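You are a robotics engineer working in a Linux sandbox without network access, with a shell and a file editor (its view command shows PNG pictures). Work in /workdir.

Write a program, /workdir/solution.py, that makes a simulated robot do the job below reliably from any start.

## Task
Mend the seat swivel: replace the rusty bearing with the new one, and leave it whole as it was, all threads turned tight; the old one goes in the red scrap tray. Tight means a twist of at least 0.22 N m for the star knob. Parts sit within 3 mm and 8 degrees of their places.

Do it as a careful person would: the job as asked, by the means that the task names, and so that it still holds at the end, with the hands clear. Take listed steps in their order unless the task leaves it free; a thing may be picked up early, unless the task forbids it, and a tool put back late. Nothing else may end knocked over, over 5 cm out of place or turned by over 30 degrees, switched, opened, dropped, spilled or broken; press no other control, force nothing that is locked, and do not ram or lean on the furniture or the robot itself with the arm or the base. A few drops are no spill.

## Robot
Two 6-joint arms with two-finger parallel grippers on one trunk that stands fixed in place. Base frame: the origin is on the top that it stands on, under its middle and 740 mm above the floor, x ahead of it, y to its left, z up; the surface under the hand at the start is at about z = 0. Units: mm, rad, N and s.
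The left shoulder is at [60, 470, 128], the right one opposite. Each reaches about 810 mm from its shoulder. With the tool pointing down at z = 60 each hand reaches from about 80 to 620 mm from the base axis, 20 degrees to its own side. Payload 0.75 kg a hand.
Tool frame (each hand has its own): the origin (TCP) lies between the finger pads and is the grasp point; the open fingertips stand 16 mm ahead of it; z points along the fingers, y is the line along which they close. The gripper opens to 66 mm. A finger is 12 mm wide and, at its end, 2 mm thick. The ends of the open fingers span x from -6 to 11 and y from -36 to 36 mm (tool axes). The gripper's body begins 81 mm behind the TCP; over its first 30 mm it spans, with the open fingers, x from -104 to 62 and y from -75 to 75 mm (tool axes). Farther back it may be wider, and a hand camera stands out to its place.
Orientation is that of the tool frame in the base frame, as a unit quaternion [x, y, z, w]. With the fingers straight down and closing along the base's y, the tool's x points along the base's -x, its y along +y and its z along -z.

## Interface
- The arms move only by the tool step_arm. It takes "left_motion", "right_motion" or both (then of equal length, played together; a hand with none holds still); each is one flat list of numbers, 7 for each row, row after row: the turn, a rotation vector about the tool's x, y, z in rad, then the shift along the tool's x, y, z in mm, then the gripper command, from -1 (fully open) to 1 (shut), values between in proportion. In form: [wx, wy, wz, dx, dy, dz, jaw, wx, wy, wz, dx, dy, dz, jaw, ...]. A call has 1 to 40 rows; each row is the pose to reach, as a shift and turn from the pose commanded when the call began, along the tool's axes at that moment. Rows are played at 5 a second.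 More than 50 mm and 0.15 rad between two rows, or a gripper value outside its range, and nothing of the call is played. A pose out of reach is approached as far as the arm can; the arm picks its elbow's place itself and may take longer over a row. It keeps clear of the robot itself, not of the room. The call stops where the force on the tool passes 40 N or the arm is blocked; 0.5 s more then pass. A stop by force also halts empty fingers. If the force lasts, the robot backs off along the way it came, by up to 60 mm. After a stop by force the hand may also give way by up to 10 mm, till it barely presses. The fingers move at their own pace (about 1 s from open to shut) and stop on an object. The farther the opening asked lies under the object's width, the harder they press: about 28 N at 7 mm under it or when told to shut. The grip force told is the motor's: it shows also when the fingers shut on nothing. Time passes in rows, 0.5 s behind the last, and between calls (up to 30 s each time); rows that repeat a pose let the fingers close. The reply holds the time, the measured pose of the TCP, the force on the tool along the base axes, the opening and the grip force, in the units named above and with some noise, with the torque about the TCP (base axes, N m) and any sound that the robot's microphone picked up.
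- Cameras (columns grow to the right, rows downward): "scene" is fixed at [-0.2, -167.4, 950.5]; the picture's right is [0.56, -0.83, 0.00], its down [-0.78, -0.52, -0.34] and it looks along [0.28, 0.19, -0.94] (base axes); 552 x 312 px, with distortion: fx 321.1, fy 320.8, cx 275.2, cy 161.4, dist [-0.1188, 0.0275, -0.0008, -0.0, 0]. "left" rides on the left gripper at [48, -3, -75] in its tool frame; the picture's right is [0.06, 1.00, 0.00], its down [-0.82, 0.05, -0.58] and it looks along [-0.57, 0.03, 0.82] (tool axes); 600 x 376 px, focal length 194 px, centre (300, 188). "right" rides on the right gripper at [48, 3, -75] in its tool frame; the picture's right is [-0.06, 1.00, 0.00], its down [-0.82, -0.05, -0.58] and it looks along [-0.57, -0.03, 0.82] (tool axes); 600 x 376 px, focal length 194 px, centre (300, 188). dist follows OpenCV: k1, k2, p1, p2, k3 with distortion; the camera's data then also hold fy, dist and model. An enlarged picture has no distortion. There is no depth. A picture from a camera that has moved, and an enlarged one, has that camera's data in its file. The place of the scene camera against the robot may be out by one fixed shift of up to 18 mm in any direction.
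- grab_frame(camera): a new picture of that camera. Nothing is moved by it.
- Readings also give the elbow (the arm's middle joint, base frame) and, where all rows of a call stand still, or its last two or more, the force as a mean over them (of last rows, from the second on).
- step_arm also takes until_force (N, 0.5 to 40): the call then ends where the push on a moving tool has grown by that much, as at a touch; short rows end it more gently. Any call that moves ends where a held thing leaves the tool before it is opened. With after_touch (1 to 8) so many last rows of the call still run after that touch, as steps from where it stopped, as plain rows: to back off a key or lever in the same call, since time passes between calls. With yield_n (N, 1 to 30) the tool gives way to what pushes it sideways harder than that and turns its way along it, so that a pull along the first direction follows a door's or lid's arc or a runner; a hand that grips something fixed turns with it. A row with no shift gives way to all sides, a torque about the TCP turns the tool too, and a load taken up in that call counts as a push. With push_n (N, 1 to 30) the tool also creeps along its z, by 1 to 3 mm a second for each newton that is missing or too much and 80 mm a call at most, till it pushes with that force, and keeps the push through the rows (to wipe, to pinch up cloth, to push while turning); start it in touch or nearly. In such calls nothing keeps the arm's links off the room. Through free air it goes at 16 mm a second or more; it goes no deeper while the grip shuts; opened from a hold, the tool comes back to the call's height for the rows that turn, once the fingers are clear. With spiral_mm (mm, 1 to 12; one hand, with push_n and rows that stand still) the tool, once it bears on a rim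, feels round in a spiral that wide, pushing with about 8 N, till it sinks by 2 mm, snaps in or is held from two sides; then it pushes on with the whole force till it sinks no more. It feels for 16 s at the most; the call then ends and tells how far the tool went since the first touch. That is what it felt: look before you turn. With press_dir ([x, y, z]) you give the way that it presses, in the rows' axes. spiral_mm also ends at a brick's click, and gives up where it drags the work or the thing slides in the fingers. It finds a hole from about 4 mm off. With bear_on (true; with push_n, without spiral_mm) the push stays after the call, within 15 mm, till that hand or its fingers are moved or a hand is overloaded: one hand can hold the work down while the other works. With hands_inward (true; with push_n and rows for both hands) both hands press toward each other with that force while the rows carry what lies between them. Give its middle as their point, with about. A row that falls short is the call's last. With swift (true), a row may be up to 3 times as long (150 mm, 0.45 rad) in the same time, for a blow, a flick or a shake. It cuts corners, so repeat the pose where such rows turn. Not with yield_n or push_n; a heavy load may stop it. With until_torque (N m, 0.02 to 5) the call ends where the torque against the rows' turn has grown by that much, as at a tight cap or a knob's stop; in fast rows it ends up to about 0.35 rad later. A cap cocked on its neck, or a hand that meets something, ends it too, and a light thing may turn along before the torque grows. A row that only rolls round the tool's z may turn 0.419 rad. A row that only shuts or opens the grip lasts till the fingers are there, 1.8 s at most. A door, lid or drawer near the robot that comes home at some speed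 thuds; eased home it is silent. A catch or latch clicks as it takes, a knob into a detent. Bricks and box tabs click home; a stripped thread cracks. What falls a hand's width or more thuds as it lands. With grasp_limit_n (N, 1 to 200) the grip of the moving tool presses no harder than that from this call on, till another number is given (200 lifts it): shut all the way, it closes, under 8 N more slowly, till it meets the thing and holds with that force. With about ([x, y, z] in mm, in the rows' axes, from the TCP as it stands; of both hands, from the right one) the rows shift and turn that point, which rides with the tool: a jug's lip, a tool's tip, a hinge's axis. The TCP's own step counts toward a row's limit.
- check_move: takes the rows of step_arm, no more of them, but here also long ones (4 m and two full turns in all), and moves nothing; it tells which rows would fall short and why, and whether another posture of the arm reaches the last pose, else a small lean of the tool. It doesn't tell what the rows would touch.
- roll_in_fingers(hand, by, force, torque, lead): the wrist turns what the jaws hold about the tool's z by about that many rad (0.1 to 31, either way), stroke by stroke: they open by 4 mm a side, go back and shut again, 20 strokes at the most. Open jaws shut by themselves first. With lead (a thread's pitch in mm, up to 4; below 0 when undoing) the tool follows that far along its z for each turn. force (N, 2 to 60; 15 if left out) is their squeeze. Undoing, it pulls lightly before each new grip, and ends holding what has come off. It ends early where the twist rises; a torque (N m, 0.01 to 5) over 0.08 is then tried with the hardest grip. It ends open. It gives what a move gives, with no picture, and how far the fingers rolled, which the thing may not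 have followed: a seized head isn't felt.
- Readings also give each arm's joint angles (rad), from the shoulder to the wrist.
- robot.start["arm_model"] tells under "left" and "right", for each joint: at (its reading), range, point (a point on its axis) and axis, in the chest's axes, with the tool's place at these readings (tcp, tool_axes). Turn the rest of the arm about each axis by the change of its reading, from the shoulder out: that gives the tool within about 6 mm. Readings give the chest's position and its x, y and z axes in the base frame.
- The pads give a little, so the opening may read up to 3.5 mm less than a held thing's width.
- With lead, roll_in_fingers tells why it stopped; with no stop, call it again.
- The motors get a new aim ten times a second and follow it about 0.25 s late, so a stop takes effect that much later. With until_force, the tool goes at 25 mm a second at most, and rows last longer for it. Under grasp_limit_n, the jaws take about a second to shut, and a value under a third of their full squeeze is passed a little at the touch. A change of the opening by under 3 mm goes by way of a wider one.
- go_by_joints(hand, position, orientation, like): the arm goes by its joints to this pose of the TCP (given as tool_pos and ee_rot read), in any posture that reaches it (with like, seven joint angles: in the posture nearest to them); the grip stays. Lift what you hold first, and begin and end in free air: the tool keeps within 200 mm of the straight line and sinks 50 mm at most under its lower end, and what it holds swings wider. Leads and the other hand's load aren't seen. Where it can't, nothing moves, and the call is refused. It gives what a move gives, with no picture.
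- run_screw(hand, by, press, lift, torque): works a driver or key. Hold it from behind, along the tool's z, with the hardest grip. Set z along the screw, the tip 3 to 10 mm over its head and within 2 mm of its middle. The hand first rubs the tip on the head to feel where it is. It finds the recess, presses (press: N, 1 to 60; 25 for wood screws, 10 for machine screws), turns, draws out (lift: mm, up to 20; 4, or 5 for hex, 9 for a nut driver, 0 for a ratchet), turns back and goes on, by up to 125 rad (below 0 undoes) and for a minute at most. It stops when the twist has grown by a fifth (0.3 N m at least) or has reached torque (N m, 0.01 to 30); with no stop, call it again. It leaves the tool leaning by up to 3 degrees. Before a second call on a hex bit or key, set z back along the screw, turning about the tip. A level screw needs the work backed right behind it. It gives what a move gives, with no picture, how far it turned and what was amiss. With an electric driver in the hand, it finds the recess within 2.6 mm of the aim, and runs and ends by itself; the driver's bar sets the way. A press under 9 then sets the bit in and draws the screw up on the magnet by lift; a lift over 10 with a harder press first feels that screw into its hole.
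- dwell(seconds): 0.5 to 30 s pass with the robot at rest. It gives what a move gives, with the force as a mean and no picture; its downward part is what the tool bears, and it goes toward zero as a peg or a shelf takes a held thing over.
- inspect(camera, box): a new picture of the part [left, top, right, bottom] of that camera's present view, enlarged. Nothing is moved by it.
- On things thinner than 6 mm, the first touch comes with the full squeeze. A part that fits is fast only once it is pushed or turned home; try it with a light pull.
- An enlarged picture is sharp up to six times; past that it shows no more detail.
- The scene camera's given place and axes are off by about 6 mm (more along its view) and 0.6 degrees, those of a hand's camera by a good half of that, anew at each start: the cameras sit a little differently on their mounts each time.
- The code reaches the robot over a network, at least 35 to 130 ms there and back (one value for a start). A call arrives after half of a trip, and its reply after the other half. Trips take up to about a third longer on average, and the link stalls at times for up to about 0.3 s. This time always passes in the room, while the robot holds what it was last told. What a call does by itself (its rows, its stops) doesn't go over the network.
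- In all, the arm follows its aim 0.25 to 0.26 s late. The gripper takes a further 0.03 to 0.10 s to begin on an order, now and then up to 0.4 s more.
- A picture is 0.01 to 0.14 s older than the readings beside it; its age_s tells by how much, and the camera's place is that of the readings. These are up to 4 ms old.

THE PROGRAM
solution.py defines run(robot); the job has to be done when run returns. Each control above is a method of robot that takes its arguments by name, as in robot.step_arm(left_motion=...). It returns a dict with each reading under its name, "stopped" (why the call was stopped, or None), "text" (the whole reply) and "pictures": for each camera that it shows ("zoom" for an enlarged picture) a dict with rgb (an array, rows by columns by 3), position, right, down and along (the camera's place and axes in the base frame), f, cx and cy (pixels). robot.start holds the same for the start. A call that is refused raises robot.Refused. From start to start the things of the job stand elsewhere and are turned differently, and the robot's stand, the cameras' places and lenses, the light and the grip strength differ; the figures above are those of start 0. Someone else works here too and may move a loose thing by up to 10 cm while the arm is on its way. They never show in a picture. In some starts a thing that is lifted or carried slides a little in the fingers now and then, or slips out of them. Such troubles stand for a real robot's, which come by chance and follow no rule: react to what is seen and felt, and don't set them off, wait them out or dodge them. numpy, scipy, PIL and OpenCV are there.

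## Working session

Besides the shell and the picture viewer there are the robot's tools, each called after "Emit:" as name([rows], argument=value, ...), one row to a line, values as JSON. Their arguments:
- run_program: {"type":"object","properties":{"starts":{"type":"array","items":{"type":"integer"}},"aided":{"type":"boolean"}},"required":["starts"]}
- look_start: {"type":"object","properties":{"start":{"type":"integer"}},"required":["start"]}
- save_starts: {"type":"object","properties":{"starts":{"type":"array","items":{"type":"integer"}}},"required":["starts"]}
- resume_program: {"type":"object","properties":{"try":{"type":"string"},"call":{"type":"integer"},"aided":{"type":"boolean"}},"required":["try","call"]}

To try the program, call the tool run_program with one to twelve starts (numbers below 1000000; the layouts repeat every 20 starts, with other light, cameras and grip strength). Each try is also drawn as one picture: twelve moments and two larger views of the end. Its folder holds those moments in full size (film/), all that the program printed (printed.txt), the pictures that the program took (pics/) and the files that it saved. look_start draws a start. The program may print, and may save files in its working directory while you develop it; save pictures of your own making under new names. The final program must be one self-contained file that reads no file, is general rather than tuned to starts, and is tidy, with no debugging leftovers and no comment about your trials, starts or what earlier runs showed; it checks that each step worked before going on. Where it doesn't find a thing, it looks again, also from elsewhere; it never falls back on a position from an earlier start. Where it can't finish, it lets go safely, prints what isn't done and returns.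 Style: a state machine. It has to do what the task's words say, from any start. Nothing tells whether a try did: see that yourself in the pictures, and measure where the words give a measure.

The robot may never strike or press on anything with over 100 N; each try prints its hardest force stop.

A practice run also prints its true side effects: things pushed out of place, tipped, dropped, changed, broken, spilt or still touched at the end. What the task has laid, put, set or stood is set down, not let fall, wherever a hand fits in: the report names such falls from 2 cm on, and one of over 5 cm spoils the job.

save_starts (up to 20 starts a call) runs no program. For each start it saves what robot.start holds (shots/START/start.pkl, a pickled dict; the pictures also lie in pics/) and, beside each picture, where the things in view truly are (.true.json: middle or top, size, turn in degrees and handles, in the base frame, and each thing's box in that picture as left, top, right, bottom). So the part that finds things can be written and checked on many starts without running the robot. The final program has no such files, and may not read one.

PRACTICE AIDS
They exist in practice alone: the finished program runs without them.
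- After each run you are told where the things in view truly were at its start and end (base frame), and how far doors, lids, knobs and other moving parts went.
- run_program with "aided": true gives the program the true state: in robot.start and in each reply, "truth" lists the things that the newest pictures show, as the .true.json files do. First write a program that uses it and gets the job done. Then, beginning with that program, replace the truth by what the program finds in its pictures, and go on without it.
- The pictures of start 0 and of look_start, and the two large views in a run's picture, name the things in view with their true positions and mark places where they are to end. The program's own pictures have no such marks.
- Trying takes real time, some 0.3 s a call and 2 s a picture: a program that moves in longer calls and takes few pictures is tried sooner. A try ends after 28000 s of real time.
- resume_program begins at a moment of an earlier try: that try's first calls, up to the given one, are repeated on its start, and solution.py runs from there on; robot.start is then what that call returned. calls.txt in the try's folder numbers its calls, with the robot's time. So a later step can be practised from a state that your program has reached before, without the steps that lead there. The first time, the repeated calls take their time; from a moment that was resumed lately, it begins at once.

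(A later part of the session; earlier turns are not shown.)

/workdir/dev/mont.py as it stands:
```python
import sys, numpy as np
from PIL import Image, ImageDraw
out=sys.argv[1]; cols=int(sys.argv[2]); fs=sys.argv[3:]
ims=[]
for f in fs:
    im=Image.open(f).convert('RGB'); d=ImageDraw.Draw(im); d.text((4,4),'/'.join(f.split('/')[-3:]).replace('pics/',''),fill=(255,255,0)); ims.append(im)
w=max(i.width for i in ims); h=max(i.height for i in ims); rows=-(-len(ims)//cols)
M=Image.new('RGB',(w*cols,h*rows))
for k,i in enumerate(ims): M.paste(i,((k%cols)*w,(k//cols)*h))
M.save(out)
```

```bash
cd /workdir && ls v v/r5 | head -120 | tr '\n' ' '; sed -n 1,190p runs/005*/printed.txt | grep -v servo | cut -c1-190 | head -150
```

```text
v: a.png b.png b1.png b2.png left.png m.png m1.png m2.png m3.png m4.png r5 replay right.png scenes0.png scenes1.png  v/r5: 1.png 10.png 103.png 11.png 117.png 118.png 126.png 127.png 130.png 131.png 134.png 141.png 143.png 145.png 147.png 149.png 15.png 150.png 152.png 161.png 163.png 165.png 166.png 168.png 169.png 172.png 179.png 181.png 183.png 185.png 187.png 188.png 191.png 196.png 198.png 2.png 201.png 202.png 204.png 205.png 208.png 215.png 217.png 219.png 221.png 223.png 224.png 227.png 234.png 236.png 239.png 240.png 242.png 243.png 246.png 253.png 255.png 257.png 259.png 261.png 262.png 264.png 265.png 267.png 268.png 269.png 27.png 272.png 273.png 275.png 276.png 279.png 28.png 280.png 43.png 5.png 57.png 7.png 74.png 75.png 8.png 92.png [1] True [ 48.52  -0.11 -69.48]
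[2] True [ 47.22   4.54 -76.69]
[2] [array([333.43,  -4.93,  -0.  ]), array([328.09,  -3.75,   0.06])]
[2] sight left 108 140 innov [ 4.07 -2.4   1.91] [-6.35 -1.7   7.45] err [ 2.84 -1.61  1.58] [-1.59  5.11  5.55] J6 1.05
[2] sight right 109 150 innov [-2.77  1.5  -2.03] [-3.66  0.49  8.75] err [-1.79  0.99 -1.95] [-5.83 -3.69  4.34] J6 0.86
[5] sight right 206 214 innov [-1.36  0.64 -0.09] [-6.98  8.96  0.33] err [-3.23  1.26 -1.97] [-10.18   4.5    4.18] J6 -0.04
[6] above tool [ -3.28   0.74 161.18] tilt [ 0.   -0.26] cmd-read [ 3.34 -0.74 -1.12] F [ -9.5 -13.9  -4.3] T [ 0.18 -0.15 -0.02] w 65.9 0.2
[7] sight right 203 207 innov [ 1.14 -1.61 -0.24] [-3.52 -2.41 -1.37] err [-2.41  0.53 -2.27] [-14.97   3.84   0.56] J6 -0.06
[8] knob 98 160 [  1.45   1.38 108.97] [ 0.48  0.01 54.14]
[10] sight right 238 241 innov [ 0.86 -0.84 -0.09] [-1.76 -0.45 -0.82] err [-1.87  0.06 -2.25] [-16.22   2.6    0.25] J6 2.33
[11] knob 117 170 [  0.5   -1.17 107.85] [-0.48  0.25 54.19]
[12] down tool [ -1.05   0.25 134.11] tilt [ 0.12 -0.32] cmd-read [ 1.06 -0.25 -0.23] F [-3.8 -4.9  0.3] T [-0.23  0.09  0.  ] w 65.9 0.0
[13] settled tool [  0.43   0.02 133.6 ] tilt [ 0.05 -0.24] cmd-read [ 0.62 -0.26  0.29] F [ -9.5 -14.1  -4.4] T [ 0.19 -0.1   0.  ] w 65.9 0.1
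[14] shut tool [  0.43   0.52 133.99] tilt [ 0.05 -0.24] cmd-read [ 0.62 -0.76 -0.11] F [1.5 3.1 5.7] T [-0.23  0.06  0.03] w 38.8 27.7
[15] knob 92 144 [  0.34  -0.96 108.63] [-0.04 -0.16 53.97]
[16] crack tool [  0.32   0.53 133.97] tilt [-0.01 -0.23] cmd-read [ 0.72 -0.76 -0.11] F [2.1 4.7 8. ] T [-0.22  0.01 -0.1 ] w 38.8 27.9
[17] crack tool [  0.32   0.53 133.96] tilt [ 0.07 -0.21] cmd-read [ 0.72 -0.76 -0.11] F [2.4 3.7 7.9] T [-0.19 -0.06 -0.08] w 38.8 28.0
[18] crack tool [  0.24   0.54 134.07] tilt [ 0.15 -0.03] cmd-read [ 0.82 -0.76 -0.21] F [3.7 7.3 7.3] T [-0.25  0.17 -0.1 ] w 38.8 27.8
[19] crack tool [  0.16   0.51 134.07] tilt [ 0.16 -0.1 ] cmd-read [ 0.92 -0.76 -0.21] F [-5.2 -7.4  0.6] T [ 0.17 -0.27 -0.08] w 38.8 27.7
[21] rolled tool [  1.7    0.12 135.24] tilt [ 0.21 -0.58] cmd-read [-0.28 -0.16 -1.11] F [0.6 0.4 5. ] T [-0.1   0.15 -0.03] w 38.6 27.8
[22] pull tool [  1.73   0.22 135.34] tilt [-0.12 -1.24] cmd-read [-0.38 -0.36  8.79] F [ -8.6 -15.8 -14.1] T [ 0.6  -0.05 -0.02] w 38.6 27.6
[23] relax tool [  1.87   0.29 135.33] tilt [ 0.26 -0.81] cmd-read [-0.48 -0.36 -1.21] F [ 6.8 10.5 10.7] T [-0.41  0.13 -0.07] w 38.5 26.9
[24] open tool [  1.97   0.28 135.23] tilt [ 0.25 -0.81] cmd-read [-0.58 -0.36 -1.11] F [-2.  -4.3 -0.1] T [-0.09 -0.02  0.  ] w 65.5 0.0
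[26] back tool [  0.71   0.2  131.89] tilt [-0.11 -0.42] cmd-read [ 0.32 -0.46  1.99] F [-1.9 -3.6 -1.3] T [-0.09  0.08  0.03] w 65.5 0.0
[27] sight right 234 238 innov [ 0.23 -0.4  -0.07] [-0.83 -0.12 -0.46] err [-1.89 -0.31 -2.26] [-16.98   2.5   -0.23] J6 2.51
[28] knob 99 165 [ -0.34  -1.23 109.69] [-0.36 -0.14 53.31]
[34] settled tool [  0.15   0.42 135.66] tilt [ 0.03 -0.2 ] cmd-read [-0.71 -1.35  1.59] F [5.2 8.1 3.2] T [-0.12  0.17  0.  ] w 65.5 0.1
[35] shut tool [ -0.16   0.03 135.66] tilt [ 0.03 -0.2 ] cmd-read [-0.41 -0.95  1.59] F [-3.4 -5.2 -1. ] T [ 0.16 -0.02  0.  ] w 39.1 27.8
[37] rolled tool [  1.06   0.28 136.61] tilt [ 0.41 -0.74] cmd-read [-1.11 -0.95  0.89] F [1.9 2.5 3.7] T [-0.27 -0.05 -0.02] w 38.9 27.6
[38] pull tool [  1.06   0.27 136.71] tilt [ 0.1  -0.92] cmd-read [-1.11 -0.95 10.79] F [ -6.6 -11.2 -17. ] T [ 0.39 -0.28 -0.07] w 38.9 27.3
[39] relax tool [  1.15   0.38 136.59] tilt [ 0.09 -0.91] cmd-read [-1.21 -1.05  0.89] F [ 8.2 13.3  7.7] T [-0.35  0.13 -0.04] w 38.9 27.7
[40] open tool [  1.25   0.58 133.99] tilt [ 0.22 -1.01] cmd-read [-1.31 -1.25  3.49] F [ 6.3 10.5  3.3] T [-0.16  0.19  0.05] w 65.9 0.0
[42] back tool [ -0.36  -1.01 132.9 ] tilt [-0.26 -0.71] cmd-read [-0.21  0.05  4.39] F [-6.3 -8.9 -4.3] T [ 0.18 -0.13 -0.02] w 65.9 0.1
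[43] knob 98 165 [ -0.06  -1.41 110.49] [-0.34 -0.08 52.75]
[48] settled tool [ -0.18   0.3  136.95] tilt [-0.12 -0.21] cmd-read [-0.08 -0.04  5.07] F [-6.4 -9.5 -3.7] T [ 0.19 -0.13  0.01] w 65.9 0.0
[49] shut tool [ -0.06   0.48 137.47] tilt [-0.11 -0.22] cmd-read [-0.18 -0.24  4.57] F [ -9.4 -14.4  -3.3] T [ 0.33 -0.08  0.  ] w 38.9 27.9
[51] rolled tool [  1.25   0.29 138.49] tilt [ 0.3  -0.77] cmd-read [-0.98  0.26  3.77] F [3.8 6.5 2.1] T [-0.33 -0.03 -0.04] w 38.8 28.1
[52] pull tool [  1.3    0.4  138.58] tilt [-0.21 -1.11] cmd-read [-1.08  0.06 13.67] F [-10.3 -14.6 -19.1] T [ 0.63 -0.17 -0.02] w 38.8 27.8
[53] relax tool [  1.42   0.35 138.47] tilt [-0.15 -0.85] cmd-read [-1.18  0.16  3.77] F [ 7.9 11.4  8.7] T [-0.41  0.16 -0.04] w 38.6 27.9
[54] open tool [  2.12   1.56 135.13] tilt [ 0.14 -0.56] cmd-read [-1.88 -1.04  7.07] F [ 8.  13.3  3.3] T [-0.21  0.06  0.01] w 65.7 0.1
[56] back tool [  0.81   0.78 131.62] tilt [-0.19 -0.29] cmd-read [-1.08 -0.54 10.37] F [ 9.4 15.5  2.6] T [-0.2   0.01  0.  ] w 65.7 0.2
[57] knob 93 165 [ -0.18  -1.06 111.59] [-0.37 -0.22 51.73]
[65] settled tool [ -0.17  -1.32 138.21] tilt [-0.24 -0.54] cmd-read [-1.6  -0.05 -1.85] F [-1.7 -2.9 -0.2] T [ 0.12 -0.08 -0.02] w 65.7 0.1
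[66] shut tool [ -0.18  -1.61 137.99] tilt [-0.41 -0.7 ] cmd-read [-1.6   0.25 -1.65] F [5.3 6.2 7.8] T [-0.27  0.13  0.02] w 39.8 27.8
[68] rolled tool [ -0.23   0.05 138.93] tilt [-0.21 -1.  ] cmd-read [-1.   -1.15 -2.35] F [-2.7 -3.9  3.5] T [ 0.05 -0.23 -0.06] w 39.6 27.8
[69] pull tool [ -0.23   0.02 139.  ] tilt [-0.69 -1.58] cmd-read [-1.1  -1.25  7.55] F [ -8.2 -13.5 -12.2] T [ 0.43 -0.27 -0.04] w 39.6 28.1
[70] relax tool [ -0.19   0.08 138.9 ] tilt [-0.54 -1.19] cmd-read [-1.1  -1.25 -2.35] F [ 6.7 10.3 12.4] T [-0.47  0.18  0.02] w 39.6 27.3
[71] open tool [  0.1    0.19 136.98] tilt [-0.45 -1.05] cmd-read [-1.4  -1.35 -0.45] F [3.9 4.7 3.5] T [-0.19  0.14  0.  ] w 65.7 0.0
[73] back tool [ -1.2   -1.47 133.3 ] tilt [-0.78 -1.13] cmd-read [-0.6   0.05  3.05] F [ -7.8 -12.2  -4.1] T [ 0.22 -0.14 -0.03] w 65.7 0.2
[74] sight right 193 197 innov [ 0.12 -0.35  0.09] [-0.93 -0.12  0.31] err [-1.93 -0.47 -2.19] [-17.37   2.39  -0.04] J6 2.54
[75] knob 94 167 [ -0.58  -1.16 112.43] [-0.24 -0.12 51.08]
[83] settled tool [ -1.4   -0.49 140.32] tilt [0.08 0.07] cmd-read [-0.2   0.87  9.73] F [-2.8 -5.4 -4.8] T [-0.12 -0.04  0.01] w 65.7 0.0
[84] shut tool [ -0.5    0.3  141.19] tilt [0.17 0.48] cmd-read [-1.1   0.07  8.83] F [ 7.9 12.5  2.8] T [-0.21  0.14  0.  ] w 39.1 27.6
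[86] rolled tool [  0.7    0.24 142.32] tilt [0.5  0.04] cmd-read [-1.7   0.47  8.03] F [6.1 9.  1.4] T [-0.33  0.09 -0.05] w 38.9 28.0
[87] pull tool [  0.58   0.   142.43] tilt [ 0.22 -0.36] cmd-read [-1.6   0.67 17.93] F [ -7.3 -13.8 -22.4] T [ 0.58 -0.3  -0.06] w 38.9 28.0
[88] relax tool [  0.71   0.06 142.32] tilt [0.49 0.05] cmd-read [-1.7   0.67  8.03] F [ 9.8 16.2  6.2] T [-0.52  0.1  -0.04] w 38.9 27.4
[89] open tool [  0.81   0.06 140.22] tilt [0.6  0.06] cmd-read [-1.8   0.67 10.13] F [10.2 14.8  3.5] T [-0.23  0.05 -0.04] w 65.9 0.0
[91] back tool [ -0.69   0.83 145.06] tilt [0.36 0.9 ] cmd-read [-0.9  -0.43  4.93] F [-1.4 -3.2 -2.5] T [ 0.13 -0.05  0.02] w 65.9 0.0
[92] knob 107 171 [ -0.77  -1.37 113.29] [-0.22  0.2  49.99]
[94] settled tool [ -0.12  -0.32 137.48] tilt [0.19 0.16] cmd-read [-0.91  1.16 -2.32] F [-5.3 -9.4 -1.4] T [-0.13  0.01  0.  ] w 65.9 0.1
[95] shut tool [ -0.5    0.18 136.7 ] tilt [0.12 0.07] cmd-read [-0.51  0.66 -1.52] F [ -9.2 -15.1   0.4] T [ 0.19 -0.12  0.02] w 38.8 27.8
[97] rolled tool [  0.97  -0.12 137.95] tilt [ 0.19 -0.73] cmd-read [-1.41  1.26 -2.42] F [2.9 4.  9. ] T [-0.71  0.08 -0.03] w 38.8 27.9
[98] pull tool [  1.01   0.   138.05] tilt [-0.2  -1.15] cmd-read [-1.51  1.06  7.48] F [-10.5 -16.7 -11.6] T [ 0.54 -0.17 -0.09] w 38.6 28.0
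[99] relax tool [  1.04  -0.05 137.94] tilt [ 0.07 -0.75] cmd-read [-1.51  1.16 -2.42] F [ 6.2  8.4 11.3] T [-0.51  0.2  -0.04] w 38.6 28.1
[100] open tool [  2.14   1.37 135.79] tilt [ 0.36 -0.45] cmd-read [-2.61 -0.24 -0.32] F [4.7 5.1 3.5] T [-0.16  0.2   0.01] w 65.7 0.0
[102] back tool [ -0.34   1.45 132.64] tilt [-0.13 -0.01] cmd-read [-0.71 -0.64  2.48] F [0.5 1.5 0.8] T [-0.07 -0.05 -0.01] w 65.7 0.1
[103] knob 93 169 [ -0.77  -1.1  114.77] [-0.3  -0.01 49.3 ]
[108] settled tool [ -0.35   0.13 141.3 ] tilt [-0.03 -0.1 ] cmd-read [ 0.36 -0.47  2.52] F [-4.3 -6.4 -2.5] T [0.11 0.07 0.03] w 65.7 0.0
[109] shut tool [ -0.57   0.92 141.17] tilt [ 0.21 -0.02] cmd-read [ 0.56 -1.27  2.62] F [ 6.1 10.1  6.7] T [-0.22  0.27  0.02] w 38.4 28.0
[111] rolled tool [  1.65   0.48 142.43] tilt [ 0.53 -0.66] cmd-read [-1.04 -0.47  1.72] F [3.8 7.3 4.1] T [-0.3   0.05 -0.06] w 38.2 27.9
[112] pull tool [  1.68   0.59 142.54] tilt [ 0.17 -1.31] cmd-read [-1.14 -0.67 11.62] F [ -7.8 -13.1 -16.8] T [ 0.53 -0.27 -0.03] w 38.2 27.6
[113] relax tool [  1.72   0.55 142.43] tilt [ 0.44 -0.79] cmd-read [-1.14 -0.57  1.72] F [ 9.2 13.9  9.4] T [-0.37  0.16 -0.01] w 38.1 27.6
[114] open tool [  1.73   0.54 142.24] tilt [ 0.45 -0.91] cmd-read [-1.14 -0.57  1.92] F [1.9 3.7 1.4] T [ 0.   -0.02 -0.03] w 65.9 0.2
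[116] back tool [  0.25  -0.47 139.64] tilt [ 0.14 -0.58] cmd-read [-0.24  0.13  4.22] F [-3.8 -7.  -2.8] T [0.04 0.05 0.04] w 65.9 0.1
[117] sight right 213 217 innov [ 0.07 -0.4   0.09] [-1.08  0.09  0.17] err [-1.86 -0.54 -2.14] [-17.76   2.7    0.  ] J6 2.58
[118] knob 93 170 [ -1.11  -1.07 115.56] [-0.31  0.03 47.27]
[119] settled tool [  0.17   0.28 139.98] tilt [ 0.36 -0.31] cmd-read [-0.34 -0.05  3.93] F [-6.  -9.5 -4.4] T [ 0.2  -0.01  0.  ] w 65.9 0.0
[120] shut tool [ -1.12   1.45 140.09] tilt [ 0.45 -0.39] cmd-read [ 0.96 -1.25  3.83] F [3.5 7.  2.8] T [-0.18  0.25  0.04] w 38.4 28.1
[122] rolled tool [  1.74   0.81 141.79] tilt [ 0.67 -0.69] cmd-read [-1.24 -0.25  2.53] F [3.7 4.4 1.6] T [-0.16  0.05  0.02] w 38.2 27.9
[123] pull tool [  1.03  -0.2  151.8 ] tilt [ 0.66 -0.69] cmd-read [-0.54  0.75  2.53] F [ -7.5 -12.2  -4.3] T [ 0.15 -0.13  0.  ] w 38.2 27.2
[124] pull2 tool [  1.11   0.18 157.28] tilt [ 0.63 -0.57] cmd-read [-0.64  0.35  1.03] F [ -9.1 -14.1  -4.9] T [ 0.23 -0.16 -0.05] w 38.2 27.7
[125] up tool [  0.91  -0.33 159.4 ] tilt [ 0.65 -0.69] cmd-read [0.22 0.51 0.63] F [ -9.2 -14.7  -5.6] T [ 0.18 -0.15  0.02] w 38.2 27.2
[125] lifted tool [  0.91  -0.33 159.4 ] tilt [ 0.65 -0.69] cmd-read [0.22 0.51 0.63] F [ -9.2 -14.7  -5.6] T [ 0.18 -0.15  0.02] w 38.2 27.2
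[130] sight right 105 106 innov [ 0.03  0.05 -0.06] [ 0.39 -0.27 -1.08] err [-2.61  0.59 -2.  ] [-13.17   3.9    1.69] J6 -0.07
[133] low tool [-108.05 -140.48   60.92] tilt [0.53 0.47] cmd-read [-2.   -1.85 -4.91] F [0.3 0.8 3.6] T [-0.21  0.07 -0.02] w 38.2 27.5
[135] lower 15 tool [-107.83 -139.93   45.87] tilt [0.63 0.56] cmd-read [-2.19 -2.41 -4.86] F [0.5 0.8 4.7] T [-0.19  0.06 -0.01] w 38.2 26.9
[136] lower 6 tool [-108.27 -140.75   36.73] tilt [0.52 0.52] cmd-read [-1.76 -1.58 -4.71] F [-0.1  0.8  3.8] T [-0.2   0.1   0.02] w 38.2 27.1
[137] lower 0 tool [-107.87 -140.48   30.21] tilt [0.52 0.53] cmd-read [-2.17 -1.87 -4.21] F [-0.1  1.1  3.6] T [-0.21  0.03  0.03] w 38.2 27.4
[138] lower -4 tool [-108.05 -140.47   26.33] tilt [0.51 0.55] cmd-read [-2.01 -1.85 -4.35] F [0.5 0.8 7.7] T [-0.27  0.09 -0.01] w 38.2 27.1
[139] lower -8 tool [-107.76 -140.07   26.02] tilt [0.61 0.6 ] cmd-read [-2.25 -2.24 -7.99] F [-0.2 -3.1 12.5] T [-0.3   0.2  -0.03] w 38.1 27.7
[140] relaxed tool [-108.51 -141.21   25.88] tilt [0.46 0.21] cmd-read [-1.54 -1.16 -1.88] F [-1.9 -2.8  1.5] T [ 0.24 -0.12 -0.02] w 38.1 27.6
[142] open tool [-108.94 -141.11   25.77] tilt [0.3  0.24] cmd-read [-1.14 -1.26 -1.78] F [0.1 0.4 0.3] T [ 0.01 -0.1   0.03] w 65.9 0.1
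[144] over tool [-111.46 -145.4    68.16] tilt [-0.29 -0.98] cmd-read [1.36 2.92 6.85] F [ 0.2  0.5 -5.3] T [ 0.19 -0.1  -0.02] w 65.9 0.0
[149] sight right 232 236 innov [ 0.35 -0.71  0.01] [-2.17 -1.05 -0.26] err [-2.25  0.18 -2.33] [-16.37   3.36   0.33] J6 -0.08
[149] above tool [ -2.07  -1.44 166.33] tilt [ 0.4  -0.07] cmd-read [ 1.12  0.92 -1.3 ] F [-10.  -14.9  -6.4] T [ 0.17 -0.14 -0.01] w 65.9 0.1
[151] near tool [ -0.52   0.23 134.04] tilt [ 0.2  -0.22] cmd-read [ 0.5  -0.24 -0.5 ] F [3.9 6.7 3.1] T [-0.23  0.05  0.04] w 65.9 0.0
[152] sight right 236 243 innov [ 0.14 -0.49  0.21] [-1.01  0.01  0.04] err [-2.16 -0.1  -2.08] [-16.65   3.67   0.05] J6 -0.08
[160] at tool [  0.91   0.53 121.21] tilt [-0.17 -0.09] cmd-read [-0.86 -2.49 -2.31] F [0.6 2.8 3.1] T [ 0.02  0.12 -0.02] w 65.9 0.2
[162] shut tool [  0.56  -0.12 117.83] tilt [-0.07 -0.44] cmd-read [-0.46 -1.79  1.09] F [-4.3 -6.9  0.7] T [ 0.2 -0.1  0. ] w 27.2 28.5
[164] up tool [  1.48  -0.12 154.81] tilt [-0.02 -0.94] cmd-read [-0.98 -0.06  0.2 ] F [-10.4 -14.8  -5.1] T [ 0.19 -0.03  0.01] w 27.2 27.8
[164] lifted tool [  1.48  -0.12 154.81] tilt [-0.02 -0.94] cmd-read [-0.98 -0.06  0.2 ] F [-10.4 -14.8  -5.1] T [ 0.19 -0.03  0.01] w 27.2 27.8
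[168] sight right 104 105 innov [ 0.08  0.07 -0.  ] [ 0.38 -0.5  -0.47] err [-2.46  0.23 -1.94] [-13.79   3.24   1.17] J6 -0.07
[171] low tool [-183.81 -137.47   50.61] tilt [0.52 0.65] cmd-read [-1.22 -2.63 -3.08] F [0.2 1.5 2.3] T [-0.24  0.05  0.06] w 27.2 28.5
[173] lower 15 tool [-183.58 -138.01   35.76] tilt [0.49 0.68] cmd-read [-1.43 -2.07 -3.22] F [0.1 1.2 3.1] T [-0.2   0.03  0.02] w 27.2 27.7
[174] lower 6 tool [-183.83 -138.39   27.24] tilt [0.46 0.69] cmd-read [-1.22 -1.69 -3.7 ] F [1.2 1.6 4.2] T [-0.26  0.02  0.04] w 27.2 27.9
[175] lower 0 tool [-183.68 -139.1    19.78] tilt [0.44 0.36] cmd-read [-1.34 -1.01 -2.25] F [-0.7 -1.1  1.6] T [ 0.11  0.03 -0.02] w 27.2 27.8
[176] lower -4 tool [-183.51 -139.09   18.76] tilt [0.43 0.37] cmd-read [-1.48 -1.01 -5.15] F [-0.8 -2.6 11.5] T [-0.29  0.1   0.02] w 27.0 27.8
[177] lower -8 tool [-182.92 -137.59   17.6 ] tilt [0.46 0.7 ] cmd-read [-2.02 -2.52 -7.96] F [-2.9 -5.  18. ] T [-0.36  0.14  0.05] w 27.0 28.5
[178] relaxed tool [-183.05 -137.58   17.69] tilt [0.46 0.7 ] cmd-read [-2.01 -2.51 -2.2 ] F [-0.1 -0.2  1.5] T [ 0.27 -0.08  0.  ] w 26.9 28.5
[180] open tool [-175.47 -140.49   17.73] tilt [1.09 0.47] cmd-read [-9.41  0.39 -2.2 ] F [ 3.9 -1.3  3.3] T [0.06 0.03 0.08] w 65.2 0.1
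[182] over tool [-184.06 -142.84   67.59] tilt [ 0.34 -1.25] cmd-read [-0.91  2.7   7.37] F [ 0.3  0.3 -6. ] T [ 0.22 -0.07  0.04] w 65.9 0.0
[187] sight right 259 264 innov [ 0.1  -0.11  0.06] [-0.33 -0.11 -0.86] err [-1.9   0.49 -2.  ] [-16.05   3.9   -0.32] J6 -0.08
[187] above tool [ -3.2    0.24 166.18] tilt [3.96 6.51] cmd-read [ 3.17 -0.28 -1.71] F [ -7.8 -12.4  -4.3] T [ 0.12 -0.2   0.01] w 65.9 0.1
[189] near tool [ -0.34   2.94 124.11] tilt [4.35 7.2 ] cmd-read [ 0.3  -3.   -5.09] F [1.3 1.  3.4] T [-0.27  0.01  0.07] w 65.9 0.2
[191] sight right 240 243 innov [ 0.09 -0.04  0.02] [-0.62 -0.34  0.2 ] err [-1.79  0.4  -1.7 ] [-16.37   4.43  -0.64] J6 -0.06
[195] at tool [  0.26   0.17 104.84] tilt [4.15 7.37] cmd-read [0.82 1.61 0.74] F [-5.2 -8.5 -1. ] T [-0.18 -0.01 -0.02] w 65.9 0.1
[197] shut tool [  0.9    1.81 105.08] tilt [4.35 7.91] cmd-read [0.12 0.01 0.44] F [-0.7 -0.2  1.1] T [-0.13  0.16  0.  ] w 39.6 27.7
[199] up tool [  0.8    0.49 155.82] tilt [3.8  6.66] cmd-read [ 0.08  1.33 12.2 ] F [-3.4 -4.8 -7.6] T [ 0.25 -0.11  0.01] w 39.6 27.2
[200] lifted tool [  0.7    3.01 169.24] tilt [4.4  8.41] cmd-read [-0.93  0.31 20.38] F [ 0.5  2.  -7.7] T [ 0.16 -0.19  0.  ] w 39.6 27.5
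[207] low tool [-164.79  -11.2    64.85] tilt [2.16 7.54] cmd-read [-1.26  0.53 -2.77] F [0.3 1.2 1.9] T [-0.22  0.08  0.  ] w 39.6 28.0
[209] lower 15 tool [-164.77  -10.54   49.97] tilt [2.15 7.57] cmd-read [-1.31 -0.13 -2.9 ] F [-0.3  1.8  1.2] T [-0.2   0.06  0.  ] w 39.6 27.6
[210] lower 6 tool [-164.45  -10.11   40.67] tilt [2.14 7.58] cmd-read [-1.61 -0.57 -2.6 ] F [0.6 1.6 1.1] T [-0.22  0.02  0.01] w 39.6 27.8
[211] lower 0 tool [-164.52  -10.08   34.9 ] tilt [2.13 7.59] cmd-read [-1.55 -0.59 -2.84] F [0.  2.  1.4] T [-0.21  0.02  0.02] w 39.6 28.3
[212] lower -4 tool [-164.06   -8.47   33.75] tilt [2.32 8.06] cmd-read [-2.01 -2.21 -5.7 ] F [ 0.1 -0.7  8. ] T [-0.33  0.16  0.07] w 39.6 27.9
[213] lower -8 tool [-163.69   -7.92   33.62] tilt [2.31 8.23] cmd-read [-2.37 -2.72 -9.55] F [ 0.  -0.4 10.3] T [-0.34  0.2   0.07] w 39.6 27.7
[214] relaxed tool [-163.72   -7.92   33.6 ] tilt [2.3  8.23] cmd-read [-2.43 -2.7  -3.62] F [0.6 0.4 3.2] T [0.26 0.   0.05] w 39.5 27.8
[216] open tool [-163.23   -8.59   32.74] tilt [2.49 8.07] cmd-read [-2.83 -2.   -2.72] F [1.1 1.9 1.6] T [ 0.11  0.05 -0.04] w 65.5 0.1
[218] over tool [-164.98  -14.63   61.98] tilt [2.18 6.16] cmd-read [-1.09  4.   13.07] F [ 0.7  0.8 -6.7] T [ 0.25  0.04 -0.03] w 65.5 0.1
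[223] sight right 428 430 innov [ 0.03 -0.01  0.02] [-0.29 -0.28  0.21] err [-1.87  0.49 -1.97] [-16.42   3.72  -0.26] J6 -0.08
[223] above tool [ -0.8   -0.92 164.84] tilt [4.18 6.65] cmd-read [0.56 0.67 0.31] F [ -6.1 -10.1  -2.2] T [ 0.09 -0.02 -0.03] w 65.5 0.1
[225] near tool [ 0.88  2.18 96.55] tilt [4.38 7.28] cmd-read [-0.85 -2.17 -5.57] F [0.8 1.5 4.3] T [-0.27  0.07  0.04] w 65.5 0.0
[227] sight right 309 319 innov [-0.03 -0.05 -0.07] [0.31 0.3  0.11] err [-1.76  0.34 -1.58] [-16.58   4.68  -0.62] J6 -0.07
[233] at tool [-0.2   0.03 76.14] tilt [4.32 7.35] cmd-read [0.05 0.51 0.67] F [-2.8 -4.6  0.6] T [-0.13 -0.01  0.02] w 65.5 0.1
```

```bash
cd /workdir && python dev/mont.py v/m.png 3 v/r5/{117,126,130,161,165,168,196,201,204,234,239,242}.png
```

```text
(no output)
```

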